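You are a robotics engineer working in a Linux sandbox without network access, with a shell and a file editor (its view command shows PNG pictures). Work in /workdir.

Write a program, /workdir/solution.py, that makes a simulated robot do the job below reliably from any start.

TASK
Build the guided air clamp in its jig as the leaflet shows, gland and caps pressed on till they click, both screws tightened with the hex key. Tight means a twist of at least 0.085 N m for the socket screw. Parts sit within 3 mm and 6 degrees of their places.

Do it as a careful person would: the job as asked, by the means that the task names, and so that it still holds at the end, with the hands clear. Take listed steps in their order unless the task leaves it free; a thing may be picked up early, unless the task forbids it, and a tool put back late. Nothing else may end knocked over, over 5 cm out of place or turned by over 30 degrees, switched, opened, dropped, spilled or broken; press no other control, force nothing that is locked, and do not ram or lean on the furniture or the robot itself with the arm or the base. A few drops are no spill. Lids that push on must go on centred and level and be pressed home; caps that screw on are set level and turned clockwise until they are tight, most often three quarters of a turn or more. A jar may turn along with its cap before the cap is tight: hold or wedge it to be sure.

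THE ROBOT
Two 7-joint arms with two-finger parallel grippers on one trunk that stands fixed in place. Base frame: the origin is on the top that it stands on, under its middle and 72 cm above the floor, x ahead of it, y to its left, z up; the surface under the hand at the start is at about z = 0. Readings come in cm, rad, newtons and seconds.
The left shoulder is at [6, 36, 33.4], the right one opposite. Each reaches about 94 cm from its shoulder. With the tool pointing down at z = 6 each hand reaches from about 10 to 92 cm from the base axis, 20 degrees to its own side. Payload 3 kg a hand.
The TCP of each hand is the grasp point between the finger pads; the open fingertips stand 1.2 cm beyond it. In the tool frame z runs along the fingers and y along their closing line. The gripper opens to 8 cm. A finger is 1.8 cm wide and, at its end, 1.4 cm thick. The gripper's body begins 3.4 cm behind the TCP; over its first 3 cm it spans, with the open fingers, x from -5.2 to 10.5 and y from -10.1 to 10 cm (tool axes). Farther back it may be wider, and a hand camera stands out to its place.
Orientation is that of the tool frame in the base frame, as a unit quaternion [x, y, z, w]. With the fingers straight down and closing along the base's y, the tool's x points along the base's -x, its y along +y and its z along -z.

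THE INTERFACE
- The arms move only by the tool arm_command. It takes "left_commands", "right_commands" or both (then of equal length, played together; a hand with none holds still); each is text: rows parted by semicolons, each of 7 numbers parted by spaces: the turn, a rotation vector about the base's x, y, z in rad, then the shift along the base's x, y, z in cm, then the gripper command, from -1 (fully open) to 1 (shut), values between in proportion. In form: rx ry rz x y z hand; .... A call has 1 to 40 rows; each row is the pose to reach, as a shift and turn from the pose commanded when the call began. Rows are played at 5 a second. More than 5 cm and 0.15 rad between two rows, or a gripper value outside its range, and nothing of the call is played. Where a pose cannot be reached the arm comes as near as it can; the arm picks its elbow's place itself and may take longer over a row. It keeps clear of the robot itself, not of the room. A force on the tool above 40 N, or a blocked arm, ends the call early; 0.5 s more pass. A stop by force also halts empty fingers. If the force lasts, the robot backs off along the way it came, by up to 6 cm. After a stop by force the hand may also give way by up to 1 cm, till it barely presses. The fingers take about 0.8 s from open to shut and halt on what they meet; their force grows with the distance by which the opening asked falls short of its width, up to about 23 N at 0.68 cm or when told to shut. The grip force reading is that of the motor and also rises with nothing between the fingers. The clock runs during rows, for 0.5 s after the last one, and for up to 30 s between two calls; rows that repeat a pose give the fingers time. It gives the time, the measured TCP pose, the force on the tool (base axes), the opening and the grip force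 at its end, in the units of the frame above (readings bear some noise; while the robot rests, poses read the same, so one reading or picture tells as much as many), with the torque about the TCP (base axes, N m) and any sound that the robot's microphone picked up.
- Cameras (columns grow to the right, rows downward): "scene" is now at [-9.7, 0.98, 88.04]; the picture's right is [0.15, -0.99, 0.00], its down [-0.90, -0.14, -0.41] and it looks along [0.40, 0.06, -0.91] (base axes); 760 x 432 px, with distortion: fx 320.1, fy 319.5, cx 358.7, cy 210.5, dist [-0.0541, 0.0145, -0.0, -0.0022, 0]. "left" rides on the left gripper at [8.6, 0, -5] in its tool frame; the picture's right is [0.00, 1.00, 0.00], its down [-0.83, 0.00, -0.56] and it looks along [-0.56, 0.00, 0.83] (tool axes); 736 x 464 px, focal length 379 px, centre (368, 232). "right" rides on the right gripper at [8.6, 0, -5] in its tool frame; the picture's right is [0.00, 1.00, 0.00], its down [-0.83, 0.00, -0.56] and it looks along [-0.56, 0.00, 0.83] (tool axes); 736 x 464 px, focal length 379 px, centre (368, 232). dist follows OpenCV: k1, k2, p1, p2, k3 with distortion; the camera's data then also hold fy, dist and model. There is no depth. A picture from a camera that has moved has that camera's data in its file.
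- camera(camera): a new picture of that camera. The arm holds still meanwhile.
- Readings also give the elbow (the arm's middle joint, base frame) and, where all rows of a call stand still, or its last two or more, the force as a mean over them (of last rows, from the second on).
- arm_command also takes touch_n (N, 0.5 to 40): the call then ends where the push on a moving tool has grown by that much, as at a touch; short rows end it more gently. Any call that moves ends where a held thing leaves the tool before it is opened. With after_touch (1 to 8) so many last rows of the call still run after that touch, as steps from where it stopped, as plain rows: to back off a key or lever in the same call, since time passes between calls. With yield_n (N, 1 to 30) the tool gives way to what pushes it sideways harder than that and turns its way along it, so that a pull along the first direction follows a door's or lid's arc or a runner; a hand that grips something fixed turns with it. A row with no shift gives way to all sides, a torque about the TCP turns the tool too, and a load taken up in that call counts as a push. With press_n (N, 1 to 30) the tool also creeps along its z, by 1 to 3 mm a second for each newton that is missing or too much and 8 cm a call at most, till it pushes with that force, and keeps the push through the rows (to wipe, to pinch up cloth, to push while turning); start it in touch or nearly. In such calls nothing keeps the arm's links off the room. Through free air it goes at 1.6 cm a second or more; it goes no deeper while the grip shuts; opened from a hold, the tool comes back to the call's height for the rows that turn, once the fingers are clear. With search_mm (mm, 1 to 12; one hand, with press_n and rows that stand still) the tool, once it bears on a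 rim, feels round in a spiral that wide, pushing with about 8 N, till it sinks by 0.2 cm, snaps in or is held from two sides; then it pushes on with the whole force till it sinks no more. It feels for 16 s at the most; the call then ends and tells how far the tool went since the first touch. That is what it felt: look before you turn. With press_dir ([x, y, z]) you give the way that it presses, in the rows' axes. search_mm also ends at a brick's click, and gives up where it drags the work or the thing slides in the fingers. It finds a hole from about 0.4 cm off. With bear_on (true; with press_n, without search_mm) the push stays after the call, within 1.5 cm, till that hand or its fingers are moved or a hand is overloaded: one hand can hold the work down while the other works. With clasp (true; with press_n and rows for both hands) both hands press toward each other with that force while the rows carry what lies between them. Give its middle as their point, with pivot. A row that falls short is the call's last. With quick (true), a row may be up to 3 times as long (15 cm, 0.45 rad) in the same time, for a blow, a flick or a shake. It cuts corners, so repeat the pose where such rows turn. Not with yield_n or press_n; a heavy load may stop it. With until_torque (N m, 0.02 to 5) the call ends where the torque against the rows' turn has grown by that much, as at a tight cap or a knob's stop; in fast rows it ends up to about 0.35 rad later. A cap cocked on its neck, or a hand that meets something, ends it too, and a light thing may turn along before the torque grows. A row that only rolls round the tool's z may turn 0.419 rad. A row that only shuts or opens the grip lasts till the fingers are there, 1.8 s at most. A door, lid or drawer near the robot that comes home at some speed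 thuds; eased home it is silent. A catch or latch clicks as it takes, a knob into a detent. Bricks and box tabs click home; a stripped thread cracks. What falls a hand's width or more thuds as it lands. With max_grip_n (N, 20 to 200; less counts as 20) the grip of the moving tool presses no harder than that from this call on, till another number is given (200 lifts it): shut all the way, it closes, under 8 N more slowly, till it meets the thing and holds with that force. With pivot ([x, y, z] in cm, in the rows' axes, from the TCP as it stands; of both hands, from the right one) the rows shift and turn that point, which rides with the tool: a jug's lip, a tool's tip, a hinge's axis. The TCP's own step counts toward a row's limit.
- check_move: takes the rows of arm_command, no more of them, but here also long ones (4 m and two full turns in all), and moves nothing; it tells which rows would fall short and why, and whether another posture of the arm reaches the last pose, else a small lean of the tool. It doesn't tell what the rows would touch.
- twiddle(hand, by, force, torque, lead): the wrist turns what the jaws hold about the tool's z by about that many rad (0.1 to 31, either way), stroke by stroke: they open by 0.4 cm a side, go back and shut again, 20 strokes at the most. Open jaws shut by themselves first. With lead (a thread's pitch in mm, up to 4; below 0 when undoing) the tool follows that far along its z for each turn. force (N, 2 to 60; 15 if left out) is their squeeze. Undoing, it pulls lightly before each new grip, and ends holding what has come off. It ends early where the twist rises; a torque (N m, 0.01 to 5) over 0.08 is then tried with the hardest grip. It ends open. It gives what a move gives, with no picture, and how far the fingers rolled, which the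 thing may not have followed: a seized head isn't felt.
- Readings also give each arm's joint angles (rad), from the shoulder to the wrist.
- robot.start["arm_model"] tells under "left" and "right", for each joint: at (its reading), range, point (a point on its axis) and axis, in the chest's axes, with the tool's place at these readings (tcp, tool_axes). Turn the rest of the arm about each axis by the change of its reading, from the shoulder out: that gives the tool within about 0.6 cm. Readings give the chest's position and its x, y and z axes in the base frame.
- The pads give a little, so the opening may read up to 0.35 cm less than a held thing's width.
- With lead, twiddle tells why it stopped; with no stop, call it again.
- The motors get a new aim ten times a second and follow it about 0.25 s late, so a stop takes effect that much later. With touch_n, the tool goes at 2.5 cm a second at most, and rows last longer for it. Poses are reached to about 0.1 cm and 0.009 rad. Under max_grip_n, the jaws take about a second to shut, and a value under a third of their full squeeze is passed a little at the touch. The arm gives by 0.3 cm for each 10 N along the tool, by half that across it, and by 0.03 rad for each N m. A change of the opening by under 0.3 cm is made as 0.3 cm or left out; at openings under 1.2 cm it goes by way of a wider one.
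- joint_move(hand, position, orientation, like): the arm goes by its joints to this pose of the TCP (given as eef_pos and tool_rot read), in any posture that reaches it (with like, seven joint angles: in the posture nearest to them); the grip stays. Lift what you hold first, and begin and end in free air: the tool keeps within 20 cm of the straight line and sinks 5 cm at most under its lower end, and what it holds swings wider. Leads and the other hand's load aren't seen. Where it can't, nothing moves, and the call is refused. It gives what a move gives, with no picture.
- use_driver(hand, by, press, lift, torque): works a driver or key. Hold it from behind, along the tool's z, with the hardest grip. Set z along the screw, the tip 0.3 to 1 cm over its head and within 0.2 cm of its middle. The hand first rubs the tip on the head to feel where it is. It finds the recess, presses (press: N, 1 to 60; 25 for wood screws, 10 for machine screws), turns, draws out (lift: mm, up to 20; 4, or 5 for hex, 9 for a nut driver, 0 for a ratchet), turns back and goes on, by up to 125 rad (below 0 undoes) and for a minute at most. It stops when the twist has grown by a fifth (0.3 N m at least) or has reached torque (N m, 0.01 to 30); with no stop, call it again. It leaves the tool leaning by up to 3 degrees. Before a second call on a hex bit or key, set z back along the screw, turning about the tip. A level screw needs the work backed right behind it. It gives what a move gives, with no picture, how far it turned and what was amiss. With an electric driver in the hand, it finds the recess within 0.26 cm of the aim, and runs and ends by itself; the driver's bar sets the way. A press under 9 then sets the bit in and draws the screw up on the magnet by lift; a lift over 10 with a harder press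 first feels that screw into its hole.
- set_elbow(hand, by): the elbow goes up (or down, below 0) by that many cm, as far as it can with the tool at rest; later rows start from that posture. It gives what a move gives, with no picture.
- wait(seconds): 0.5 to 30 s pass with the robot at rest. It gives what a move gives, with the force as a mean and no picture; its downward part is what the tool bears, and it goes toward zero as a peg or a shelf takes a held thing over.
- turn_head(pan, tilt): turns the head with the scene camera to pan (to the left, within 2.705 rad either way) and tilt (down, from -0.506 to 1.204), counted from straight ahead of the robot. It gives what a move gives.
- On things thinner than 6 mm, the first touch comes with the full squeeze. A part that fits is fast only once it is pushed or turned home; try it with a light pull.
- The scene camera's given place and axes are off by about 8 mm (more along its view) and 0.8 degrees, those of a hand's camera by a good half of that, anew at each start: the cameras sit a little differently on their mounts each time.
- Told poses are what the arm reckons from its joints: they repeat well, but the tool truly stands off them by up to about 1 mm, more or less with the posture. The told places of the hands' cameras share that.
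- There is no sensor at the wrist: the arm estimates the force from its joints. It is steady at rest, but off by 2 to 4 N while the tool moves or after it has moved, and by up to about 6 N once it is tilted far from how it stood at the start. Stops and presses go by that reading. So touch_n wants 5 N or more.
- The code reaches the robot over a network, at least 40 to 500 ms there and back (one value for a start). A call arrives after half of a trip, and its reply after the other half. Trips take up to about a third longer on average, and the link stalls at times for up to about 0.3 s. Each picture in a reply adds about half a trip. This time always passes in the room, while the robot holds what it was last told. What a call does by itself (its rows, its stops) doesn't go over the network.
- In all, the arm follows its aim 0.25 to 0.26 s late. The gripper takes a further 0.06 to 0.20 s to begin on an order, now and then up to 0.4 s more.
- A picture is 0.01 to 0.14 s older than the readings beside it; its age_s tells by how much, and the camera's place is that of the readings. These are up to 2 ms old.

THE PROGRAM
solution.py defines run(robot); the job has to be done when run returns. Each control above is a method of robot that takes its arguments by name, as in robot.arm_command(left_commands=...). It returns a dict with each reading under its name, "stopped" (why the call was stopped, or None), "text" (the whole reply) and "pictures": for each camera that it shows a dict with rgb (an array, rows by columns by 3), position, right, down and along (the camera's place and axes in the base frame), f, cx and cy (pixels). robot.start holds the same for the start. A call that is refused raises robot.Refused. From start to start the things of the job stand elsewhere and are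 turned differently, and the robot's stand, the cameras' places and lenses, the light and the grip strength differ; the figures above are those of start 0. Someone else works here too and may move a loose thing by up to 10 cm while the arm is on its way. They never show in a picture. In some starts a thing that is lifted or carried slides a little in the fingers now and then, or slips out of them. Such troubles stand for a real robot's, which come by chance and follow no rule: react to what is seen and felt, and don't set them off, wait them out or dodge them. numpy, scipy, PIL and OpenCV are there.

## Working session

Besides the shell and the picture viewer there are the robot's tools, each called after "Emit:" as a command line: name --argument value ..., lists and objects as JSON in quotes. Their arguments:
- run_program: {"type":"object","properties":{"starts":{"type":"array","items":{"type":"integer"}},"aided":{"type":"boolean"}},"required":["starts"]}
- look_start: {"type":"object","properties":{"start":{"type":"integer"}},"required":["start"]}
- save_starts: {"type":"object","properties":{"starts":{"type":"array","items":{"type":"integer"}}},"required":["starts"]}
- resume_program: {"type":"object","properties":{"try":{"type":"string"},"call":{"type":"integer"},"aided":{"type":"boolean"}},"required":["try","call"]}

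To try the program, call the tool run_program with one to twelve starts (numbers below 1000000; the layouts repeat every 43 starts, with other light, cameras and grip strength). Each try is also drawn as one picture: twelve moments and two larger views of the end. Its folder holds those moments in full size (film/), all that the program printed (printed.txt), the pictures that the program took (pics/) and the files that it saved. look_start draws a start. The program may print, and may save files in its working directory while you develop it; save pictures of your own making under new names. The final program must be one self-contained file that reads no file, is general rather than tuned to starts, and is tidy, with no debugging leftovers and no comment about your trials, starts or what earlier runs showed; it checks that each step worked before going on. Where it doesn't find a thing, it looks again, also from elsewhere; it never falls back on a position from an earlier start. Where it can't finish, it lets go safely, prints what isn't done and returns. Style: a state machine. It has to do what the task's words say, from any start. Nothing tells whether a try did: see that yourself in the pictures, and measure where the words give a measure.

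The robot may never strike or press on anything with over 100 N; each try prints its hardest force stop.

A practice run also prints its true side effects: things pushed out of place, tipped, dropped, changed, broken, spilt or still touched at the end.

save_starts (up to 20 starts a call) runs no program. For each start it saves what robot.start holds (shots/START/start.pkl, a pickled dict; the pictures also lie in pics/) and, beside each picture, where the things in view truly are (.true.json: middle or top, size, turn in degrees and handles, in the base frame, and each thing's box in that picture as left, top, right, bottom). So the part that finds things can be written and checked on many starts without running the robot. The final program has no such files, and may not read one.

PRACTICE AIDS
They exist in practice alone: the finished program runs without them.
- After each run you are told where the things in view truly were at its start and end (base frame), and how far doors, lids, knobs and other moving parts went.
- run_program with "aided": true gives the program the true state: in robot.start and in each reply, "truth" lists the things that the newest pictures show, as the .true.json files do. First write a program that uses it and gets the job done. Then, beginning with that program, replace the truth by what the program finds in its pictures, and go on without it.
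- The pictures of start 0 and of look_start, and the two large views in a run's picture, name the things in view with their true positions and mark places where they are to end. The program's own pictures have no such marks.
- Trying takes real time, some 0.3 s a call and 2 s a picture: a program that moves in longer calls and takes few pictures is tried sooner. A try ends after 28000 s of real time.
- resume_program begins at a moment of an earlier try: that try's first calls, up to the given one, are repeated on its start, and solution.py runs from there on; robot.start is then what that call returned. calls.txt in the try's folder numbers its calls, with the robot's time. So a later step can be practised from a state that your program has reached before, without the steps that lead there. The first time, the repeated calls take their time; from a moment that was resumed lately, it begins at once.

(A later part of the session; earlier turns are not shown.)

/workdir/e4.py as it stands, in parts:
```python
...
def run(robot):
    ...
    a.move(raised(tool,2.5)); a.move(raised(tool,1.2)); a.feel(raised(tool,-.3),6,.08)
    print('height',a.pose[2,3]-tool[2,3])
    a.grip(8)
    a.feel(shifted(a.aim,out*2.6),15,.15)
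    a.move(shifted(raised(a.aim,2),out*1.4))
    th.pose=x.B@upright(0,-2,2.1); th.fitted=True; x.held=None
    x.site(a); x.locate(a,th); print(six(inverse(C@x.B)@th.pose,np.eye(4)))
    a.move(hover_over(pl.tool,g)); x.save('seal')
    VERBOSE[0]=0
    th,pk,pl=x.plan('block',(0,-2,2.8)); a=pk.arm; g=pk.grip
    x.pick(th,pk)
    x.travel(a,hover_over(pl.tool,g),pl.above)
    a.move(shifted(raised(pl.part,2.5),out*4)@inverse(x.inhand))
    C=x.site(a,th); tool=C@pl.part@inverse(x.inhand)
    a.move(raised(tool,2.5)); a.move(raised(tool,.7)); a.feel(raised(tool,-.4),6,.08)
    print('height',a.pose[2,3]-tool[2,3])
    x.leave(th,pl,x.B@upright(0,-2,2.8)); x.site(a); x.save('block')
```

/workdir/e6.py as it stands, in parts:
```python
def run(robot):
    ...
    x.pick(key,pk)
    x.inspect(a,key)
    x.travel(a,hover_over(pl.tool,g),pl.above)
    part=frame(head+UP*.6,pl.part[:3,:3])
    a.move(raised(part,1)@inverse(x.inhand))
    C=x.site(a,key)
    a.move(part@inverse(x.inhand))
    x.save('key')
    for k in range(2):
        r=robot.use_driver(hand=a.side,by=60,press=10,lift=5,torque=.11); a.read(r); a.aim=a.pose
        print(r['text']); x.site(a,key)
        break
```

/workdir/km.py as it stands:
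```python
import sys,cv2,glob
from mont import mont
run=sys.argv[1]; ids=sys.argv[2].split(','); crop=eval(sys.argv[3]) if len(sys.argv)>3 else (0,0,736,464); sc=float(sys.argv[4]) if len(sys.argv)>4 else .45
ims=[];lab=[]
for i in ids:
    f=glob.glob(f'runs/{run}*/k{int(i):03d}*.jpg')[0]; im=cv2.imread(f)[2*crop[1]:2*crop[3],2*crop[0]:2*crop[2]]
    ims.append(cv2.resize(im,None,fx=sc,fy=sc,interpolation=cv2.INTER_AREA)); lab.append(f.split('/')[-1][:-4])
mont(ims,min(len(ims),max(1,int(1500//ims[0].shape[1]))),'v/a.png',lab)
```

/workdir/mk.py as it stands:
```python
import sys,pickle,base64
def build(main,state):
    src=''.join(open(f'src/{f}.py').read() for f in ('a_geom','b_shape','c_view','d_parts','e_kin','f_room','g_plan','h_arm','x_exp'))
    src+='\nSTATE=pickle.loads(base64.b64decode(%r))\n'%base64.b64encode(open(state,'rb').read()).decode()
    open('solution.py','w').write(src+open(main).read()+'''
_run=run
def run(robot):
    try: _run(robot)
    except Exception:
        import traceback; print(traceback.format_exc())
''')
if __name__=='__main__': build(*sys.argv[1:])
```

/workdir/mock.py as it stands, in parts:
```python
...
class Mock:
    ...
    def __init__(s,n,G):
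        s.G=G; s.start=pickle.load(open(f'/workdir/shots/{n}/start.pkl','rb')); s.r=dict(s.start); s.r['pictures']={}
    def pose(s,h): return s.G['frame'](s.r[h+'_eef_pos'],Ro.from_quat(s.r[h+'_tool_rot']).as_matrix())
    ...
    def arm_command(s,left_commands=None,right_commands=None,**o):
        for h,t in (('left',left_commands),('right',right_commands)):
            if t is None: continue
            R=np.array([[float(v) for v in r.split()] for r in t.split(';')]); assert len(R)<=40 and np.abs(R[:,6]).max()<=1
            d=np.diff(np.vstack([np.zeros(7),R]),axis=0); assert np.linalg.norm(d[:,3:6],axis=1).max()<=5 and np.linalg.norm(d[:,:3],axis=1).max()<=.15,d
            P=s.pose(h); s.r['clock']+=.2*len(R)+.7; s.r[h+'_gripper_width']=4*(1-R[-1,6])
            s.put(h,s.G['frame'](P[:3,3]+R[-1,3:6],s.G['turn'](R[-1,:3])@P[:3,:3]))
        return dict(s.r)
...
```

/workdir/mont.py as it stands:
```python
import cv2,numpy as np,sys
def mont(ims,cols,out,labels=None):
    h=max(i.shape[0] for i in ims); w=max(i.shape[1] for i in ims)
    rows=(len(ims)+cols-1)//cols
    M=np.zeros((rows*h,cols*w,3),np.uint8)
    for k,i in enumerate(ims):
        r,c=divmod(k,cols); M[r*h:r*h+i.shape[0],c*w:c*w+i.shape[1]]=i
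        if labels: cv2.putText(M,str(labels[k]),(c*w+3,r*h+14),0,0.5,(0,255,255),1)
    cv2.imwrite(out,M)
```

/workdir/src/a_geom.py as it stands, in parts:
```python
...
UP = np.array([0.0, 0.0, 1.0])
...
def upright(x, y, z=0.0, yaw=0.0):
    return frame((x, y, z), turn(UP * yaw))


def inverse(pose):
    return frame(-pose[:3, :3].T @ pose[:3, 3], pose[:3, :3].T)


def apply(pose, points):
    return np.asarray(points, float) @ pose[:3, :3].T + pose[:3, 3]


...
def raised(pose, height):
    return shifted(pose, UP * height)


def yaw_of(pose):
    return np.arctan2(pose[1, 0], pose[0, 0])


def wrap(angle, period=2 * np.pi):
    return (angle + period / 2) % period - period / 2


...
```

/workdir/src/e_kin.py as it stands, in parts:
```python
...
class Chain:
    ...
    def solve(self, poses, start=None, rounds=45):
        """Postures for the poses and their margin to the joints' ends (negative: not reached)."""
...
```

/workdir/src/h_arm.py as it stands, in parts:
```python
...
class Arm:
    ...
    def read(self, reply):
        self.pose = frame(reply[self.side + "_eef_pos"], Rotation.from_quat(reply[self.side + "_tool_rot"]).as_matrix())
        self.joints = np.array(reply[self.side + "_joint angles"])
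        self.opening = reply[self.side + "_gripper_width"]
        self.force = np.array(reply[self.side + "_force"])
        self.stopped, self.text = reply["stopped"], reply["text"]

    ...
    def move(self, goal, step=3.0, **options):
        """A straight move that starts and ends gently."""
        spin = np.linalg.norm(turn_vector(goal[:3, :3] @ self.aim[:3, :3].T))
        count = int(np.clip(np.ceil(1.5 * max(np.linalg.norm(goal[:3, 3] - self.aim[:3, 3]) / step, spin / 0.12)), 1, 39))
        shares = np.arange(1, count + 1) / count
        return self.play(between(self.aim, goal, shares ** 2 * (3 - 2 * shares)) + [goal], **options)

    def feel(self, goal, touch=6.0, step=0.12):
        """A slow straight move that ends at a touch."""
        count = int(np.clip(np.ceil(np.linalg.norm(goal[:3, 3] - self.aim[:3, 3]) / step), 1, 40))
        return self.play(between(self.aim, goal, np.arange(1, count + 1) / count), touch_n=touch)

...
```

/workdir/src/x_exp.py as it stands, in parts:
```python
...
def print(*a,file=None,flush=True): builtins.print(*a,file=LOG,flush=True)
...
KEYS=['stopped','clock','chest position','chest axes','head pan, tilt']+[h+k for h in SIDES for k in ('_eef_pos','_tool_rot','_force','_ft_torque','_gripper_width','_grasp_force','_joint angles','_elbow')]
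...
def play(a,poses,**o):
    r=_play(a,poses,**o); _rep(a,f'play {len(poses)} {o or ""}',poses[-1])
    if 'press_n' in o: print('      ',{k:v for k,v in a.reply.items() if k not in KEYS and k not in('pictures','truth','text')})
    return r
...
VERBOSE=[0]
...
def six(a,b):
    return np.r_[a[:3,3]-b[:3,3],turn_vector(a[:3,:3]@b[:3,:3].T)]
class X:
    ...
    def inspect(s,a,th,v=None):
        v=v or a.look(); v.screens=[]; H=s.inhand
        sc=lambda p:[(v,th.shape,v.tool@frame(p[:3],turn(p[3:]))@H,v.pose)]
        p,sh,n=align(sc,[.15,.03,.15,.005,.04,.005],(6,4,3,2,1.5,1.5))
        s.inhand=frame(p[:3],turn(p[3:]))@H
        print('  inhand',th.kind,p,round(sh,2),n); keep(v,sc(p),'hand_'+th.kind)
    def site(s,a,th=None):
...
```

Emit:
resume_program --try "025_start9" --call 311 --aided true

```text
start 9: the program ran to its end; ended at 720 s after 34 calls; force stops 0; side effects: tee key is still touched; picture: runs/027_start9/film.png
truly, at the start (base frame, cm): cylinder body middle [17.9, 21.8, 3.0], turned -61.0 degrees; piston middle [22.2, 33.2, 5.2], turned -67.0 degrees; bumper ring middle [32.4, 23.1, 0.5], turned 151.0 degrees; guide bush middle [43.2, 44.7, 1.3], turned 113.0 degrees; guide rod middle [44.0, 35.5, 5.6], turned -90.0 degrees; guide bush middle [53.8, 41.8, 1.3], turned 155.0 degrees; guide rod middle [44.0, 29.5, 5.6], turned -90.0 degrees; push plate middle [30.9, -33.4, 0.6], turned 121.0 degrees; seal plate middle [49.4, -0.9, 0.4], turned 98.0 degrees; port block middle [15.7, 1.0, 1.5], turned 138.0 degrees; rod gland middle [36.0, 48.7, 0.9], turned 114.0 degrees; lock cap middle [26.9, 19.2, 0.8], turned -166.0 degrees; lock cap middle [27.1, -13.5, 0.8], turned 178.0 degrees; lock cap middle [27.8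, -18.4, 0.8], turned -14.0 degrees; socket screw middle [42.9, -24.6, 1.9], turned 10.0 degrees; socket screw middle [45.2, 20.2, 2.0], turned 112.0 degrees
truly, at the end (base frame, cm): cylinder body middle [33.6, 9.9, 3.8], turned -90.0 degrees; piston middle [34.9, 9.9, 6.8], turned -58.0 degrees; bumper ring middle [32.4, 23.1, 0.5], turned 166.0 degrees; guide bush middle [35.0, 7.0, 6.5], turned -4.0 degrees; guide rod middle [35.0, 7.0, 6.8], turned -149.0 degrees; guide bush middle [34.9, 13.0, 6.5], turned 72.0 degrees; guide rod middle [34.9, 13.0, 6.8], turned -137.0 degrees; push plate middle [26.4, -36.0, 0.6], turned 146.0 degrees; seal plate middle [31.6, 9.9, 3.4], turned 90.0 degrees; port block middle [31.7, 9.9, 5.2], turned -90.0 degrees; rod gland middle [34.9, 9.9, 6.9], turned 139.0 degrees; lock cap middle [34.9, 9.9, 11.8], turned -180.0 degrees; lock cap middle [35.0, 6.9, 11.8], turned -118.0 degrees; lock cap middle [34.9, 13.0, 11.8], turned 60.0 degrees; socket screw middle [31.6, 6.9, 4.6], turned -142.0 degrees; socket screw middle [45.2, 20.2, 2.0], turned 112.0 degrees
```

```bash
cd /workdir; cut -c1-250 runs/027_start9/log.txt | grep -v '^right_\|^left_\|^chest'; ls runs/027_start9/*.jpg | xargs -n1 basename | tr '\n' ' '
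```

```text
PLAN screw right 0.42 tilt 30 [0.    0.    4.239] [-35, -180]
  locate screw [-0.033 -0.002 -0.001 -0.   ] 0.69 89
   [play 3 ] t=616.7 pos [ 42.86 -24.58   4.23] err [-0.007  0.022 -0.009] f [3.3 0.  0.5] w 0.87 38.7  
  inhand screw [ 0.05   0.007  0.052 -0.001 -0.005 -0.   ] 0.72 60
  site [-0.023 -0.017  0.025  0.     0.    -0.001] 0.99 75
   [play 2 ] t=629.5 pos [31.72  6.98  9.82] err [ 0.009 -0.001 -0.033] f [ 4.2 -0.4  0.2] w 0.87 39.1  
   [play 20 {'touch_n': 6}] t=634.1 pos [31.72  7.02  8.26] err [0.009 0.039 0.007] f [2.5 0.9 0.8] w 0.87 38.8  
height 0.007410695359558517
  left at (body frame) [ 2.983 -2.035  3.332 -0.002 -0.005 -1.569]
   [play 3 ] t=635.5 pos [31.73  7.02  8.27] err [0.019 0.039 0.017] f [2.5 0.7 0.4] w 1.88 0.1  
   [play 3 ] t=636.8 pos [31.73  6.99 11.31] err [0.019 0.009 0.057] f [3.6 0.5 0.7] w 1.88 0.0  
   [play 7 ] t=638.8 pos [31.78  6.96 22.25] err [-0.006 -0.028  0.011] f [3.2 1.7 0.3] w 1.88 0.0  
   [play 8 ] t=641.1 pos [31.79  7.02 10.23] err [0.004 0.032 0.013] f [ 2.7 -0.2 -1.7] w 1.88 0.1  
screw [-0.003  0.009 -0.09 ] 0.7894736842105263 38
   [play 8 ] t=643.5 pos [31.74  7.04 22.24] err [-0.046  0.052  0.001] f [ 2.5  0.7 -2.4] w 1.88 0.1  
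SAVED screw clock 643.5
PLAN key right 0.75 tilt 0 [ 0.    0.   13.45] [90, 90]
   [swing dq 0.01] t=645.6 pos [ 44.03 -16.97  31.45] err [ 0.03  0.03 -0.  ] f [2.6 0.2 0. ] w 1.88 0.2  
   [play 9 ] t=648.0 pos [ 43.97 -17.01  16.62] err [-0.03 -0.01 -0.03] f [ 1.8 -1.1  1.1] w 2.77 0.0  
  locate key [-0.011 -0.173 -0.006 -0.001] 0.61 70
   [play 3 {'touch_n': 8}] t=649.9 pos [ 44.02 -17.16  14.66] err [0.031 0.013 0.016] f [ 2.3 -1.4  0.8] w 2.77 0.0  
   [play 5 {'touch_n': 8}] t=651.5 pos [ 43.99 -17.13  13.84] err [ 0.001  0.043 -0.004] f [ 2.1 -1.1  0.8] w 2.77 0.1  
   [play 3 ] t=653.0 pos [ 43.99 -17.14  13.85] err [0.001 0.033 0.006] f [ 2.2 -1.   0.8] w 1.96 39.0  
   [play 10 ] t=655.6 pos [ 43.96 -17.15  31.44] err [-0.029  0.023 -0.01 ] f [ 2.6 -1.3 -0.7] w 1.96 38.8  
  inhand key [-0.039 -0.008  0.046  0.    -0.013 -0.001] 0.77 81
   [swing dq 0.05] t=657.6 pos [31.79  7.01 31.49] err [-0.027  0.073  0.04 ] f [ 3.5 -0.5 -1.2] w 1.96 39.5  
   [play 6 ] t=659.4 pos [31.8   6.92 21.58] err [ 0.039 -0.006 -0.035] f [ 2.8  0.2 -0.4] w 1.96 39.3  
  inhand key [ 0.003 -0.001  0.004  0.001 -0.003  0.   ] 0.68 80
  site [-0.101 -0.008  0.034 -0.     0.    -0.002] 0.84 141
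   [play 2 ] t=660.8 pos [31.73  6.9  20.61] err [-0.03  -0.03  -0.009] f [ 3.   0.5 -0.5] w 1.96 39.2  
SAVED key clock 660.8
clock: 719.6
head pan, tilt: [0.077, 1.119]
turned: 11.676
  inhand key [-0.005  0.006  0.031 -0.004  0.016 -0.001] 0.66 82
  site [-0.073 -0.153  0.024 -0.    -0.001  0.002] 0.83 115
k001_loc_screw.jpg k002_hand_screw.jpg k003_site.jpg k004_screw.jpg k005_loc_key.jpg k006_hand_key.jpg k007_hand_key.jpg k008_site.jpg k009_hand_key.jpg k010_site.jpg 
```

```bash
cd /workdir && sed -n '/SAVED key/,$p' runs/027_start9/log.txt | cut -c1-200 | grep -v ^left; python3 - <<'E'
s=open('e6.py').read()
s=s[:s.index('    for k in range(2):')]+'''    for k in range(7):
        r=robot.use_driver(hand=a.side,by=120,press=10,lift=5,torque=.11); a.read(r); a.aim=a.pose
        print({k:v for k,v in r.items() if k not in KEYS and k not in('pictures','truth','text')},r['clock'],r['stopped'],a.force,r[a.side+'_ft_torque'],a.joints[6])
        x.inspect(a,key)
        now=a.pose@x.inhand; print('   key',six(inverse(x.B)@now,np.eye(4)),inverse(x.B)[:3,:3]@now[:3,2])
        if r['turned']<3: break
        tip=now[:3,3].copy(); tip[:2]=head[:2]; tip[2]+=1.0
        a.move(raised(a.aim,1.0)); a.move(upright(*tip,yaw_of(now))@inverse(x.inhand))
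'''
open('e6.py','w').write(s)
E
python3 mk.py e6.py runs/025_start9/state_block.pkl
```

```text
SAVED key clock 660.8
clock: 719.6
right_eef_pos: [31.58, 7.03, 20.18]
right_tool_rot: [0.137, 0.99, -0.006, -0.004]
right_force: [3.3, -1.9, -1.3]
right_ft_torque: [0.27, 0.34, -0.11]
right_gripper_width: 1.96
right_grasp_force: 38.9
right_joint angles: [0.798, 0.059, 0.236, 2.365, -0.016, 0.735, 1.321]
right_elbow: [11.52, -27.6, 64.51]
chest position: [0.01, 0.01, 33.39]
chest axes: [[1.0, 0.0, 0.0], [0.0, 1.0, 0.0], [0.0, 0.0, 1.0]]
head pan, tilt: [0.077, 1.119]
turned: 11.676
  inhand key [-0.005  0.006  0.031 -0.004  0.016 -0.001] 0.66 82
  site [-0.073 -0.153  0.024 -0.    -0.001  0.002] 0.83 115
```

Emit:
resume_program --try "025_start9" --call 311 --aided true

```text
start 9: the program ran to its end; ended at 832 s after 42 calls; force stops 0; side effects: tee key is still touched; picture: runs/028_start9/film.png
truly, at the start (base frame, cm): cylinder body middle [17.9, 21.8, 3.0], turned -61.0 degrees; piston middle [22.2, 33.2, 5.2], turned -67.0 degrees; bumper ring middle [32.4, 23.1, 0.5], turned 151.0 degrees; guide bush middle [43.2, 44.7, 1.3], turned 113.0 degrees; guide rod middle [44.0, 35.5, 5.6], turned -90.0 degrees; guide bush middle [53.8, 41.8, 1.3], turned 155.0 degrees; guide rod middle [44.0, 29.5, 5.6], turned -90.0 degrees; push plate middle [30.9, -33.4, 0.6], turned 121.0 degrees; seal plate middle [49.4, -0.9, 0.4], turned 98.0 degrees; port block middle [15.7, 1.0, 1.5], turned 138.0 degrees; rod gland middle [36.0, 48.7, 0.9], turned 114.0 degrees; lock cap middle [26.9, 19.2, 0.8], turned -166.0 degrees; lock cap middle [27.1, -13.5, 0.8], turned 178.0 degrees; lock cap middle [27.8, -18.4, 0.8], turned -14.0 degrees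; socket screw middle [42.9, -24.6, 1.9], turned 10.0 degrees; socket screw middle [45.2, 20.2, 2.0], turned 112.0 degrees
truly, at the end (base frame, cm): cylinder body middle [33.7, 10.0, 3.8], turned -90.0 degrees; piston middle [35.0, 9.9, 6.8], turned -58.0 degrees; bumper ring middle [32.4, 23.1, 0.5], turned 166.0 degrees; guide bush middle [35.0, 7.0, 6.5], turned -4.0 degrees; guide rod middle [35.0, 7.0, 6.8], turned -149.0 degrees; guide bush middle [35.0, 13.0, 6.5], turned 71.0 degrees; guide rod middle [34.9, 13.1, 6.8], turned -137.0 degrees; push plate middle [26.4, -36.0, 0.6], turned 146.0 degrees; seal plate middle [31.6, 9.9, 3.4], turned 90.0 degrees; port block middle [31.7, 10.0, 5.2], turned -90.0 degrees; rod gland middle [35.0, 10.0, 6.9], turned 139.0 degrees; lock cap middle [35.0, 9.9, 11.8], turned -180.0 degrees; lock cap middle [35.0, 7.0, 11.8], turned -118.0 degrees; lock cap middle [34.9, 13.1, 11.8], turned 60.0 degrees; socket screw middle [31.7, 7.0, 4.5], turned 104.0 degrees; socket screw middle [45.2, 20.2, 2.0], turned 112.0 degrees
```

```bash
cd /workdir; sed -n '/SAVED key/,$p' runs/028_start9/log.txt | cut -c1-350; python3 km.py 028 2,4,5,8,9 '(130,20,610,464)' .31
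```

```text
SAVED key clock 660.9
{'turned': 8.482} 715.2 None [ 2.1  0.  -1.8] [-0.18, -0.01, -0.29] 1.244
  inhand key [-0.     0.006  0.043 -0.001  0.021 -0.   ] 0.68 80
   key [ 3.045 -2.383  6.065 -0.022  0.011  1.352] [-0.005  0.023  1.   ]
   [play 2 ] t=716.5 pos [31.7   6.97 21.3 ] err [-0.02 -0.01 -0.03] f [ 1.8 -0.5 -2.5] w 1.96 39.2  
   [play 2 ] t=717.5 pos [31.74  7.03 21.27] err [-0.002  0.024 -0.064] f [ 2.5 -1.2 -2.4] w 1.96 38.5  
{'turned': 7.435} 766.6 None [ 1.5  0.  -0.8] [0.0, 0.21, -0.22] 1.285
  inhand key [-0.011  0.001  0.006 -0.002  0.002  0.   ] 0.7 79
   key [ 3.183 -2.525  6.038 -0.02   0.007  1.328] [-0.007  0.019  1.   ]
   [play 2 ] t=767.8 pos [31.5   6.93 21.28] err [-0.01  0.06 -0.03] f [ 1.9 -0.1 -0.8] w 1.96 38.7  
   [play 2 ] t=768.9 pos [31.77  7.05 21.33] err [0.038 0.042 0.018] f [ 2.  -0.4 -0.9] w 1.96 39.4  
{'left_mean force': [0.35, 1.25, -0.12], 'right_mean force': [2.64, -1.12, 2.28], 'turned': 0.0} 831.8 the bit has found no recess [ 3.  -1.  -0.7] [0.08, 0.37, -0.03] -0.695
  inhand key [ 0.007 -0.002 -0.004  0.002  0.002 -0.   ] 0.46 80
   key [ 2.858 -1.673  5.552  0.04   0.009 -2.945] [-0.026 -0.009  1.   ]
```

View /workdir/v/a.png

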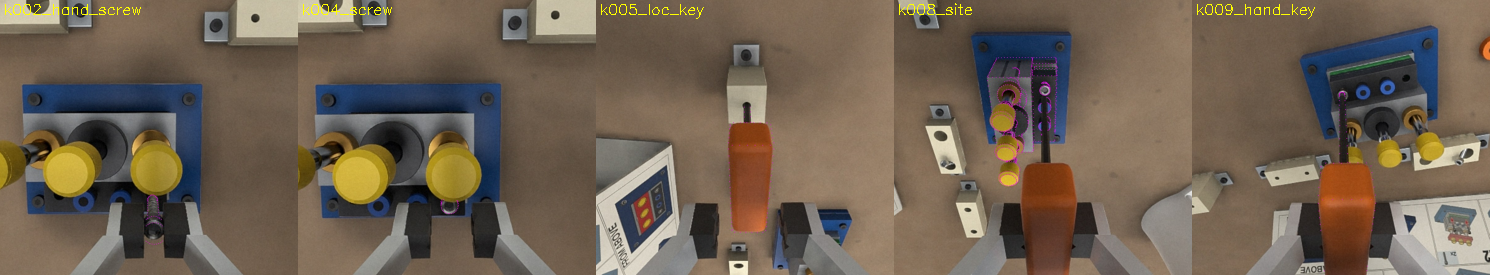

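```bash
cd /workdir && python3 km.py 028 6,8,9,11 '(320,120,420,300)' 1.6
```

```text
(no output)
```

View /workdir/v/a.png

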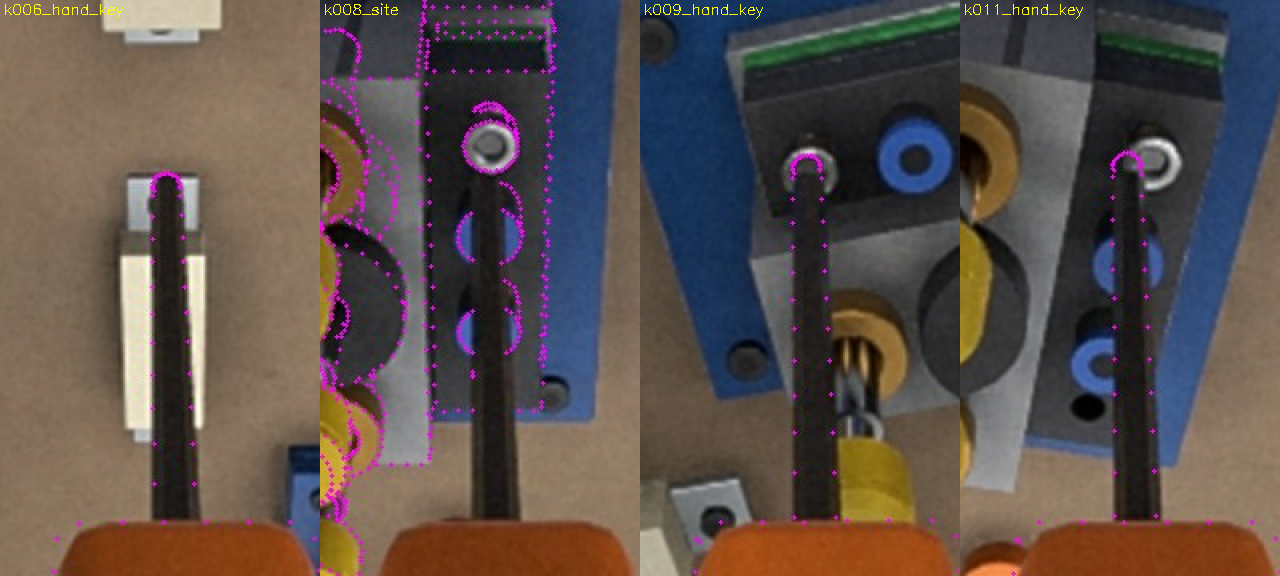

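```bash
cd /workdir && python3 - <<'E'
s=open('e6.py').read()
s=s[:s.index('    for k in range(7):')]+'''    VERBOSE[0]=0
    head=apply(C,head-0) if 0 else head
    print('range',a.chain.low[6],a.chain.high[6],a.joints[6],a.chain.mirror)
    y0=yaw_of(part)
    def at(yaw,h): return upright(*(head+UP*h),yaw)@inverse(x.inhand)
    q=a.chain.solve([at(y0-.1,.6)],a.joints,8)[0][0]; rate=np.sign(q[6]-a.joints[6])
    back=(a.joints[6]-a.chain.low[6] if rate>0 else a.chain.high[6]-a.joints[6])-.2
    top=y0+back; print('rate',rate,'back',back)
    def roll(u,v,h,step=.4,**o):
        n=int(np.ceil(abs(v-u)/step)); return a.play([at(y,h) for y in np.linspace(u,v,n+1)[1:]]+([] if o else [at(v,h)]),**o)
    def tip(): return (a.pose@x.inhand)[:3,3]-head
    def rep(t): print(t,'clock',a.reply['clock'],'tip',tip(),'yaw',round(wrap(yaw_of(a.pose@x.inhand)-top),2),'J7',a.joints[6],'f',a.force,'T',a.reply[a.side+'_ft_torque'],a.opening,(a.stopped or '')[:90],a.reply.get('heard'))
    span=5*np.pi/3
    try: roll(y0,top,.6)
    except robot.Refused as e:
        print(e); roll(y0,top,.6,.145)
    x.inspect(a,key); rep('top')
    for k in range(11):
        a.feel(at(top,-1.2),5,.12); rep('down')
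        h=tip()[2]
        a.aim=a.pose
        try: roll(top,top-span,h,.3,press_n=6,until_torque=.3)
        except robot.Refused as e:
            print(e); roll(top,top-span,h,.14,press_n=6,until_torque=.3)
        rep('turned')
        if a.stopped: x.inspect(a,key)
        now=top-(top-yaw_of(a.pose@x.inhand))%(2*np.pi)
        h=tip()[2]+.9
        a.move(at(now,h)); roll(now,top,h)
    x.inspect(a,key)
'''
s=s.replace("    head=apply(C,head-0) if 0 else head\n","")
open('e7.py','w').write(s)
s=open('src/x_exp.py').read()
s=s.replace("    if 'press_n' in o: print(","    if 'search_mm' in o: print(")
open('src/x_exp.py','w').write(s)
s=open('mock.py').read()
s=s.replace("np.linalg.norm(d[:,:3],axis=1).max()<=.15,d","1,d").replace("s.r=dict(s.start);","s.r=dict(s.start); s.r.setdefault('stopped',None);")
open('mock.py','w').write(s)
E
python3 mk.py e7.py runs/025_start9/state_block.pkl && python3 mock.py 9 && grep -v '^   \[' /tmp/mock/log.txt | cut -c1-200 | sed -n '/SAVED key/,+6p;$p'
```

```text
clock 190.79999999999998
SAVED key clock 61.3
range -3.64774 2.07694 -0.5516552500380818 1.0
rate 1.0 back 2.8960847499619184
  inhand key [0. 0. 0. 0. 0. 0.] 0.0 77
top clock 63.8 tip [-0.  -0.   0.6] yaw 0.0 J7 -3.437786661662335 f [0. 0. 0.] T [0.0, 0.0, 0.0] 0.0  None
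down clock 67.7 tip [-0.  -0.  -1.2] yaw 0.0 J7 -3.4357243562851485 f [0. 0. 0.] T [0.0, 0.0, 0.0] 0.0  None
turned clock 72.0 tip [ 0.  -0.  -1.2] yaw 1.05 J7 -3.64774 f [0. 0. 0.] T [0.0, 0.0, 0.0] 0.0  None
  inhand key [0. 0. 0. 0. 0. 0.] 0.0 77
```

Emit:
resume_program --try "025_start9" --call 311 --aided true

```text
start 9: the program ran to its end; ended at 750 s after 66 calls; force stops 0; side effects: tee key is still touched; picture: runs/029_start9/film.png
truly, at the start (base frame, cm): cylinder body middle [17.9, 21.8, 3.0], turned -61.0 degrees; piston middle [22.2, 33.2, 5.2], turned -67.0 degrees; bumper ring middle [32.4, 23.1, 0.5], turned 151.0 degrees; guide bush middle [43.2, 44.7, 1.3], turned 113.0 degrees; guide rod middle [44.0, 35.5, 5.6], turned -90.0 degrees; guide bush middle [53.8, 41.8, 1.3], turned 155.0 degrees; guide rod middle [44.0, 29.5, 5.6], turned -90.0 degrees; push plate middle [30.9, -33.4, 0.6], turned 121.0 degrees; seal plate middle [49.4, -0.9, 0.4], turned 98.0 degrees; port block middle [15.7, 1.0, 1.5], turned 138.0 degrees; rod gland middle [36.0, 48.7, 0.9], turned 114.0 degrees; lock cap middle [26.9, 19.2, 0.8], turned -166.0 degrees; lock cap middle [27.1, -13.5, 0.8], turned 178.0 degrees; lock cap middle [27.8, -18.4, 0.8], turned -14.0 degrees; socket screw middle [42.9, -24.6, 1.9], turned 10.0 degrees; socket screw middle [45.2, 20.2, 2.0], turned 112.0 degrees
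truly, at the end (base frame, cm): cylinder body middle [33.8, 10.0, 4.0], turned -91.0 degrees; piston middle [35.2, 9.9, 6.9], turned -58.0 degrees; bumper ring middle [32.4, 23.1, 0.5], turned 166.0 degrees; guide bush middle [35.1, 7.0, 6.6], turned -4.0 degrees; guide rod middle [35.2, 7.0, 6.9], turned -150.0 degrees; guide bush middle [35.2, 13.0, 6.6], turned 71.0 degrees; guide rod middle [35.2, 13.1, 6.9], turned -137.0 degrees; push plate middle [26.4, -36.0, 0.6], turned 146.0 degrees; seal plate middle [31.7, 9.9, 3.6], turned 90.0 degrees; port block middle [31.9, 10.0, 5.4], turned -91.0 degrees; rod gland middle [35.2, 10.0, 7.1], turned 139.0 degrees; lock cap middle [35.3, 9.9, 11.9], turned 180.0 degrees; lock cap middle [35.3, 7.0, 11.9], turned -119.0 degrees; lock cap middle [35.3, 13.1, 11.9], turned 60.0 degrees; socket screw middle [31.8, 7.0, 4.4], turned -154.0 degrees; socket screw middle [45.2, 20.2, 2.0], turned 112.0 degrees
```

```bash
cd /workdir; sed -n '/SAVED key/,$p' runs/029_start9/log.txt | cut -c1-230 | grep -v '^   \['
```

```text
SAVED key clock 662.3
range -3.64774 2.07694 -0.534 1.0
rate 1.0 back 2.9137399999999998
  inhand key [-0.016 -0.001  0.003  0.001  0.001  0.   ] 0.64 81
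top clock 664.8 tip [-0.03   0.003  0.609] yaw -0.01 J7 -3.451 f [ 2.3 -1.   0.1] T [0.09, 0.21, -0.2] 1.96  None
down clock 667.0 tip [-0.02   0.003  0.009] yaw -0.0 J7 -3.456 f [ 3.1 -1.6  1.8] T [-0.03, 0.18, 0.04] 1.96 stopped in row 7 (right hand): the force on the tool changed by as much as was asked; the  None
turned clock 671.3 tip [-0.105  0.005 -0.42 ] yaw 1.04 J7 1.77 f [ 0.8 -2.9  5.9] T [-0.26, 0.49, -0.09] 1.96  None
down clock 677.6 tip [ 0.18  -0.078 -0.06 ] yaw 0.0 J7 -3.438 f [2.9 0.6 0.8] T [0.03, 0.37, 0.27] 1.96 stopped in row 5 (right hand): the force on the tool changed by as much as was asked; the  None
turned clock 681.8 tip [-0.029 -0.035 -0.5  ] yaw 1.04 J7 1.787 f [ 2.4 -2.   6.1] T [-0.22, 0.42, 0.02] 1.96  None
down clock 688.3 tip [ 0.109  0.008 -0.12 ] yaw -0.0 J7 -3.437 f [ 1.3  0.1 -0.6] T [0.01, 0.18, -0.05] 1.96 stopped in row 6 (right hand): the force on the tool changed by as much as was asked; the  None
turned clock 692.6 tip [-0.029 -0.04  -0.56 ] yaw 1.05 J7 1.775 f [ 0.8 -0.4  4.7] T [0.05, 0.46, 0.06] 1.96  None
down clock 699.6 tip [-0.112 -0.041 -0.56 ] yaw -0.0 J7 -3.428 f [ 1.2 -1.1 -0.9] T [0.42, 0.17, 0.14] 1.96 stopped in row 8 (right hand): the force on the tool changed by as much as was asked; the  None
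turned clock 704.1 tip [-0.01   0.016 -0.651] yaw 1.05 J7 1.77 f [ 0.6 -3.6  3.9] T [-0.08, 0.26, -0.2] 1.96  None
down clock 711.1 tip [-0.044 -0.028 -0.65 ] yaw -0.0 J7 -3.423 f [ 2.4 -0.5 -1. ] T [0.04, 0.18, 0.08] 1.96 stopped in row 9 (right hand): the force on the tool changed by as much as was asked; the  None
turned clock 715.4 tip [-0.016  0.041 -0.721] yaw 1.05 J7 1.778 f [-0.2 -2.3  4.8] T [-0.13, 0.36, 0.04] 1.96  None
down clock 721.9 tip [ 0.137  0.044 -0.371] yaw 0.0 J7 -3.428 f [1.6 0.4 0.9] T [-0.07, 0.11, -0.09] 1.96 stopped in row 6 (right hand): the force on the tool changed by as much as was asked; the  None
turned clock 726.1 tip [-0.015  0.    -0.791] yaw 1.04 J7 1.794 f [2.2 0.9 5.7] T [0.0, 0.25, -0.14] 1.96  None
down clock 733.2 tip [-0.013 -0.008 -0.81 ] yaw 0.0 J7 -3.426 f [2.8 0.6 0.6] T [0.16, 0.19, 0.14] 1.96 stopped in row 8 (right hand): the force on the tool changed by as much as was asked; the  None
turned clock 737.4 tip [-0.02  -0.019 -0.881] yaw 1.05 J7 1.778 f [ 2.3 -1.8  6.4] T [0.0, 0.43, -0.05] 1.96  None
down clock 744.5 tip [-0.033  0.041 -0.881] yaw 0.0 J7 -3.419 f [ 2.5 -2.6 -0.7] T [0.14, 0.25, 0.23] 1.96 stopped in row 9 (right hand): the force on the tool changed by as much as was asked; the  None
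turned clock 748.8 tip [-0.009 -0.029 -0.95 ] yaw 1.05 J7 1.784 f [ 0.4 -0.1  5.1] T [0.05, 0.33, 0.04] 1.96  None
Traceback (most recent call last):
  File "solution.py", line 859, in run
    try: _run(robot)
         ~~~~^^^^^^^
  File "solution.py", line 854, in run
    a.move(at(now,h)); roll(now,top,h)
                       ~~~~^^^^^^^^^^^
  File "solution.py", line 835, in roll
    n=int(np.ceil(abs(v-u)/step)); return a.play([at(y,h) for y in np.linspace(u,v,n+1)[1:]]+([] if o else [at(v,h)]),**o)
                                          ~~~~~~^^^^^^^^^^^^^^^^^^^^^^^^^^^^^^^^^^^^^^^^^^^^^^^^^^^^^^^^^^^^^^^^^^^^^^^^^^
  File "solution.py", line 670, in play
    r=_play(a,poses,**o); _rep(a,f'play {len(poses)} {o or ""}',poses[-1])
  File "solution.py", line 611, in play
    self.read(self.robot.arm_command(**{self.side + "_commands": text}, **options))
              ~~~~~~~~~~~~~~~~~~~~~~^^^^^^^^^^^^^^^^^^^^^^^^^^^^^^^^^^^^^^^^^^^^^^
Refused: row 1 steps farther than a row can; nothing moved
```

```bash
cd /workdir && grep '^   \[' runs/029_start9/log.txt | tail -3 | cut -c1-200; python3 - <<'E'
s=open('e7.py').read()
s=s[:s.index('    for k in range(11):')]+'''    def out():
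        now=top-(top-yaw_of(a.pose@x.inhand))%(2*np.pi)
        h=tip()[2]; a.aim=at(now,h)
        a.play([at(now+.12,h),at(now+.12,h),at(now+.1,h+.2),at(now+.12,h+.5),at(now+.12,h+.8),at(now+.12,h+.8)],touch_n=8); rep('   out')
        a.aim=at(now+.12,h+.8); roll(now+.12,top,h+.8)
    for k in range(7):
        a.feel(at(top,-1.2),5,.2)
        h=tip()[2]; a.aim=a.pose
        roll(top,top-span,h,.4,press_n=6,until_torque=.3)
        rep('turned'); out()
    for k in range(3):
        a.feel(at(top,-1.4),5,.2); rep('down')
        y=top
        while y>top-span+.1:
            h=tip()[2]; a.aim=a.pose; y=top-(top+.1-yaw_of(a.pose@x.inhand))%(2*np.pi)+.1
            roll(y,y-.4,h,.08,press_n=6,until_torque=.15); rep('slow')
            if a.stopped: break
        if a.stopped: break
        out()
    for k in range(8):
        y=top-(top+.1-yaw_of(a.pose@x.inhand))%(2*np.pi)+.1; h=tip()[2]; a.aim=a.pose
        roll(y,y-.1,h,.03,press_n=6); rep('more')
    x.inspect(a,key)
    out()
'''
open('e7.py','w').write(s)
E
python3 mk.py e7.py runs/025_start9/state_block.pkl && python3 mock.py 9 && tail -1 /tmp/mock/log.txt | cut -c1-100
```

```text
   [play 11 {'touch_n': 5}] t=744.5 pos [31.75  7.03 19.22] err [-0.037  0.033  0.319] f [ 2.5 -2.6 -0.7] w 1.96 38.1 stopped in row 9 (right hand): the force on the tool changed by as much as was ask
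   [play 18 {'press_n': 6, 'until_torque': 0.3}] t=748.8 pos [31.73  7.03 19.15] err [-0.041  0.016 -0.07 ] f [ 0.4 -0.1  5.1] w 1.96 39.4  
   [play 2 ] t=749.8 pos [31.79  6.93 19.4 ] err [ 0.019 -0.085 -0.65 ] f [ 3.5  2.  -9.2] w 1.96 38.9  
clock 246.6999999999996
   out clock 245.39999999999958 tip [-0.  -0.   0.2] yaw -0.68 J7 2.07694 f [0. 0. 0.] T [0.0, 0.0, 
```

Emit:
resume_program --try "025_start9" --call 311 --aided true

```text
start 9: the program ran to its end; ended at 776 s after 84 calls; force stops 0; side effects: tee key is still touched; picture: runs/030_start9/film.png
truly, at the start (base frame, cm): cylinder body middle [17.9, 21.8, 3.0], turned -61.0 degrees; piston middle [22.2, 33.2, 5.2], turned -67.0 degrees; bumper ring middle [32.4, 23.1, 0.5], turned 151.0 degrees; guide bush middle [43.2, 44.7, 1.3], turned 113.0 degrees; guide rod middle [44.0, 35.5, 5.6], turned -90.0 degrees; guide bush middle [53.8, 41.8, 1.3], turned 155.0 degrees; guide rod middle [44.0, 29.5, 5.6], turned -90.0 degrees; push plate middle [30.9, -33.4, 0.6], turned 121.0 degrees; seal plate middle [49.4, -0.9, 0.4], turned 98.0 degrees; port block middle [15.7, 1.0, 1.5], turned 138.0 degrees; rod gland middle [36.0, 48.7, 0.9], turned 114.0 degrees; lock cap middle [26.9, 19.2, 0.8], turned -166.0 degrees; lock cap middle [27.1, -13.5, 0.8], turned 178.0 degrees; lock cap middle [27.8, -18.4, 0.8], turned -14.0 degrees; socket screw middle [42.9, -24.6, 1.9], turned 10.0 degrees; socket screw middle [45.2, 20.2, 2.0], turned 112.0 degrees
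truly, at the end (base frame, cm): cylinder body middle [33.7, 10.0, 3.8], turned -90.0 degrees; piston middle [35.0, 10.0, 6.8], turned -57.0 degrees; bumper ring middle [32.4, 23.1, 0.5], turned 166.0 degrees; guide bush middle [35.1, 7.1, 6.5], turned -3.0 degrees; guide rod middle [35.1, 7.1, 6.8], turned -149.0 degrees; guide bush middle [35.0, 13.1, 6.5], turned 72.0 degrees; guide rod middle [35.0, 13.1, 6.8], turned -136.0 degrees; push plate middle [26.4, -36.0, 0.6], turned 146.0 degrees; seal plate middle [31.7, 10.0, 3.4], turned 91.0 degrees; port block middle [31.8, 10.1, 5.2], turned -90.0 degrees; rod gland middle [35.0, 10.0, 6.9], turned 140.0 degrees; lock cap middle [35.0, 10.0, 11.8], turned -179.0 degrees; lock cap middle [35.1, 7.0, 11.8], turned -118.0 degrees; lock cap middle [35.0, 13.1, 11.8], turned 61.0 degrees; socket screw middle [31.7, 7.0, 4.3], turned 109.0 degrees; socket screw middle [45.2, 20.2, 2.0], turned 112.0 degrees
```

```bash
cd /workdir; sed -n '/SAVED key/,$p' runs/030_start9/log.txt | cut -c1-200 | grep -v '^   \[' | sed 's/clock//; s/J7 [-0-9.]* //'
```

```text
SAVED key  661.0
range -3.64774 2.07694 -0.553 1.0
rate 1.0 back 2.89474
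  inhand key [-0.019  0.003  0.003 -0.002 -0.002 -0.   ] 0.7 81
top  663.4 tip [ 0.001 -0.074  0.549] yaw -0.01 f [ 2.8 -1.6 -1.2] T [0.2, 0.21, 0.11] 1.96  None
turned  669.5 tip [-0.108  0.044 -0.101] yaw 1.04 f [ 0.1 -2.5  4.4] T [0.15, 0.33, 0.18] 1.96  None
   out  671.3 tip [0.045 0.049 0.449] yaw 1.16 f [ 1.3 -0.6 -1. ] T [0.04, 0.08, -0.09] 1.96  None
turned  680.6 tip [-0.132  0.003 -0.441] yaw 1.04 f [ 1.7 -1.3  4.1] T [0.12, 0.5, 0.05] 1.96  None
   out  682.4 tip [-0.001 -0.029  0.089] yaw 1.16 f [ 3.6  0.8 -1.9] T [-0.07, 0.17, 0.02] 1.96  None
turned  691.3 tip [-0.132 -0.026 -0.5  ] yaw 1.04 f [ 1.1 -1.2  5. ] T [0.07, 0.35, -0.07] 1.96  None
   out  693.2 tip [-0.01  -0.045  0.039] yaw 1.17 f [ 2.7 -0.1 -1.5] T [0.0, 0.14, -0.06] 1.96  None
turned  702.5 tip [-0.036 -0.111 -0.571] yaw 1.05 f [ 1.2 -2.2  5.3] T [-0.05, 0.55, 0.03] 1.96  None
   out  704.3 tip [ 0.159  0.055 -0.031] yaw 1.17 f [ 2.7 -1.4 -2.3] T [0.15, 0.16, -0.2] 1.96  None
turned  713.3 tip [-0.017 -0.072 -0.641] yaw 1.04 f [ 2.5 -2.6  7.5] T [-0.38, 0.13, -0.18] 1.96  None
   out  715.1 tip [-0.081  0.068 -0.151] yaw 1.17 f [ 2.4  0.1 -2.1] T [-0.05, 0.28, -0.26] 1.96  None
turned  724.2 tip [-0.057 -0.051 -0.721] yaw 1.05 f [ 0.2 -2.8  7.4] T [-0.47, 0.15, 0.06] 1.96  None
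   out  726.0 tip [ 0.003 -0.029 -0.201] yaw 1.17 f [ 2.3 -0.7 -1.1] T [0.08, 0.3, -0.16] 1.96  None
turned  735.1 tip [-0.051 -0.086 -0.761] yaw 1.05 f [ 0.7 -1.4  4.7] T [-0.07, 0.55, -0.08] 1.96  None
   out  736.9 tip [-0.07  -0.077 -0.291] yaw 1.17 f [ 3.2 -1.7 -2.1] T [0.2, 0.2, -0.32] 1.96  None
down  741.6 tip [-0.065 -0.011 -0.521] yaw 0.01 f [ 2.3 -1.8 -0.7] T [0.24, 0.11, 0.06] 1.96 stopped in row 3 (right hand): the force on the tool changed by as much as was asked; the  N
slow  743.5 tip [-0.07  0.01 -0.56] yaw -0.4 f [-1.2 -1.6  6.4] T [0.25, 0.63, 0.12] 1.96  None
slow  745.1 tip [-0.02   0.024 -0.561] yaw -0.8 f [-0.6 -0.9  7.3] T [0.0, 0.49, -0.08] 1.96  None
slow  746.8 tip [ 0.024  0.015 -0.791] yaw -1.19 f [0.6 2.  2. ] T [0.28, 0.56, 0.05] 1.96  None
slow  748.4 tip [ 0.055 -0.004 -0.821] yaw -1.59 f [0.3 0.8 7.7] T [0.37, 0.39, 0.0] 1.96  None
slow  750.0 tip [ 0.006 -0.02  -0.82 ] yaw -2.0 f [2.4 2.2 4.5] T [-0.02, 0.35, 0.03] 1.96  None
slow  751.7 tip [ 0.029 -0.038 -0.801] yaw -2.39 f [2.5 2.7 4.6] T [0.26, 0.19, -0.12] 1.96  None
slow  753.7 tip [ 0.019 -0.063 -0.801] yaw -2.79 f [3.4 0.5 6.7] T [0.03, 0.16, 0.02] 1.96  None
slow  755.3 tip [-0.    -0.051 -0.811] yaw 3.09 f [ 3.4 -1.4  5.1] T [-0.11, 0.18, -0.14] 1.96  None
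slow  757.4 tip [-0.008 -0.064 -0.81 ] yaw 2.69 f [ 3.8 -2.4  4.8] T [-0.04, 0.26, -0.16] 1.96  None
slow  759.1 tip [-0.005 -0.073 -0.821] yaw 2.36 f [ 2.2 -1.1 -0.2] T [0.02, 0.25, -0.13] 1.96 stopped in row 5 (right hand): the torque grew by the amount asked; the commanded pose is  N
more  760.5 tip [-0.032 -0.04  -0.841] yaw 2.27 f [ 3.2 -0.2  4.6] T [0.05, 0.37, -0.06] 1.96  None
more  762.0 tip [-0.026 -0.015 -0.831] yaw 2.17 f [ 2.9 -2.9  6. ] T [-0.49, 0.05, -0.03] 1.96  None
more  763.4 tip [-0.049 -0.022 -0.851] yaw 2.06 f [ 1.9 -0.9  4.8] T [-0.33, 0.03, -0.04] 1.96  None
more  764.8 tip [-0.048 -0.019 -0.851] yaw 1.97 f [ 2.6 -2.2  4.7] T [-0.37, 0.13, 0.07] 1.96  None
more  766.3 tip [-0.006  0.011 -0.851] yaw 1.87 f [ 0.1 -0.4  4.3] T [-0.1, 0.55, -0.19] 1.96  None
more  767.7 tip [-0.006  0.001 -0.841] yaw 1.76 f [ 0.1 -1.1  4.6] T [-0.28, 0.54, -0.1] 1.96  None
more  769.1 tip [ 0.054  0.029 -0.83 ] yaw 1.66 f [ 2.1 -1.3  5.1] T [0.01, 0.26, -0.2] 1.96  None
more  770.8 tip [ 0.04   0.027 -0.831] yaw 1.57 f [ 0.5 -1.3  4.2] T [0.14, 0.48, -0.01] 1.96  None
  inhand key [-0.004 -0.001 -0.001  0.002 -0.001  0.001] 0.68 80
   out  772.8 tip [ 0.149 -0.007 -0.28 ] yaw 1.68 f [ 2.4  0.3 -1.1] T [-0.05, 0.14, -0.23] 1.96  None
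```

```bash
cd /workdir && python3 - <<'E'
s=open('e7.py').read()
s=s[:s.index('    for k in range(7):')]+'''    h=0
    for k in range(13):
        a.feel(at(top,-1.4),5,.2)
        fast=h>-.8
        h=tip()[2]; a.aim=a.pose
        roll(top,top-span,h,.4 if fast else .14,press_n=6,until_torque=.4)
        rep('turned'); h=tip()[2]
        if a.stopped: break
        out()
    for k in range(8):
        y=top-(top+.1-yaw_of(a.pose@x.inhand))%(2*np.pi)+.1; h=tip()[2]; a.aim=a.pose
        roll(y,y-.1,h,.03,press_n=6); rep('more')
        if k in(0,7): x.inspect(a,key)
    out()
    x.site(a,key)
'''
open('e7.py','w').write(s)
E
python3 mk.py e7.py runs/025_start9/state_block.pkl && python3 mock.py 9 && tail -1 /tmp/mock/log.txt | cut -c1-100
```

```text
clock 273.20000000000016
  site [0. 0. 0. 0. 0. 0.] 0.0 73
```

Emit:
resume_program --try "025_start9" --call 311 --aided true

```text
start 9: the program ran to its end; ended at 784 s after 81 calls; force stops 0; side effects: tee key is still touched; picture: runs/031_start9/film.png
truly, at the start (base frame, cm): cylinder body middle [17.9, 21.8, 3.0], turned -61.0 degrees; piston middle [22.2, 33.2, 5.2], turned -67.0 degrees; bumper ring middle [32.4, 23.1, 0.5], turned 151.0 degrees; guide bush middle [43.2, 44.7, 1.3], turned 113.0 degrees; guide rod middle [44.0, 35.5, 5.6], turned -90.0 degrees; guide bush middle [53.8, 41.8, 1.3], turned 155.0 degrees; guide rod middle [44.0, 29.5, 5.6], turned -90.0 degrees; push plate middle [30.9, -33.4, 0.6], turned 121.0 degrees; seal plate middle [49.4, -0.9, 0.4], turned 98.0 degrees; port block middle [15.7, 1.0, 1.5], turned 138.0 degrees; rod gland middle [36.0, 48.7, 0.9], turned 114.0 degrees; lock cap middle [26.9, 19.2, 0.8], turned -166.0 degrees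; lock cap middle [27.1, -13.5, 0.8], turned 178.0 degrees; lock cap middle [27.8, -18.4, 0.8], turned -14.0 degrees; socket screw middle [42.9, -24.6, 1.9], turned 10.0 degrees; socket screw middle [45.2, 20.2, 2.0], turned 112.0 degrees
truly, at the end (base frame, cm): cylinder body middle [33.7, 10.0, 3.8], turned -89.0 degrees; piston middle [35.0, 10.0, 6.8], turned -57.0 degrees; bumper ring middle [32.4, 23.1, 0.5], turned 166.0 degrees; guide bush middle [35.0, 7.1, 6.5], turned -3.0 degrees; guide rod middle [35.0, 7.1, 6.8], turned -149.0 degrees; guide bush middle [34.9, 13.1, 6.5], turned 72.0 degrees; push plate middle [26.4, -36.0, 0.6], turned 146.0 degrees; seal plate middle [31.6, 9.9, 3.4], turned 91.0 degrees; port block middle [31.7, 10.0, 5.2], turned -90.0 degrees; rod gland middle [35.0, 10.0, 6.9], turned 140.0 degrees; lock cap middle [35.0, 10.0, 11.8], turned -179.0 degrees; lock cap middle [35.0, 7.1, 11.8], turned -118.0 degrees; lock cap middle [34.9, 13.1, 11.8], turned 61.0 degrees; socket screw middle [31.7, 7.0, 4.2], turned 62.0 degrees; socket screw middle [45.2, 20.2, 2.0], turned 112.0 degrees; tee handle hex key middle [31.7, 6.9, 12.9], turned 70.0 degrees
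```

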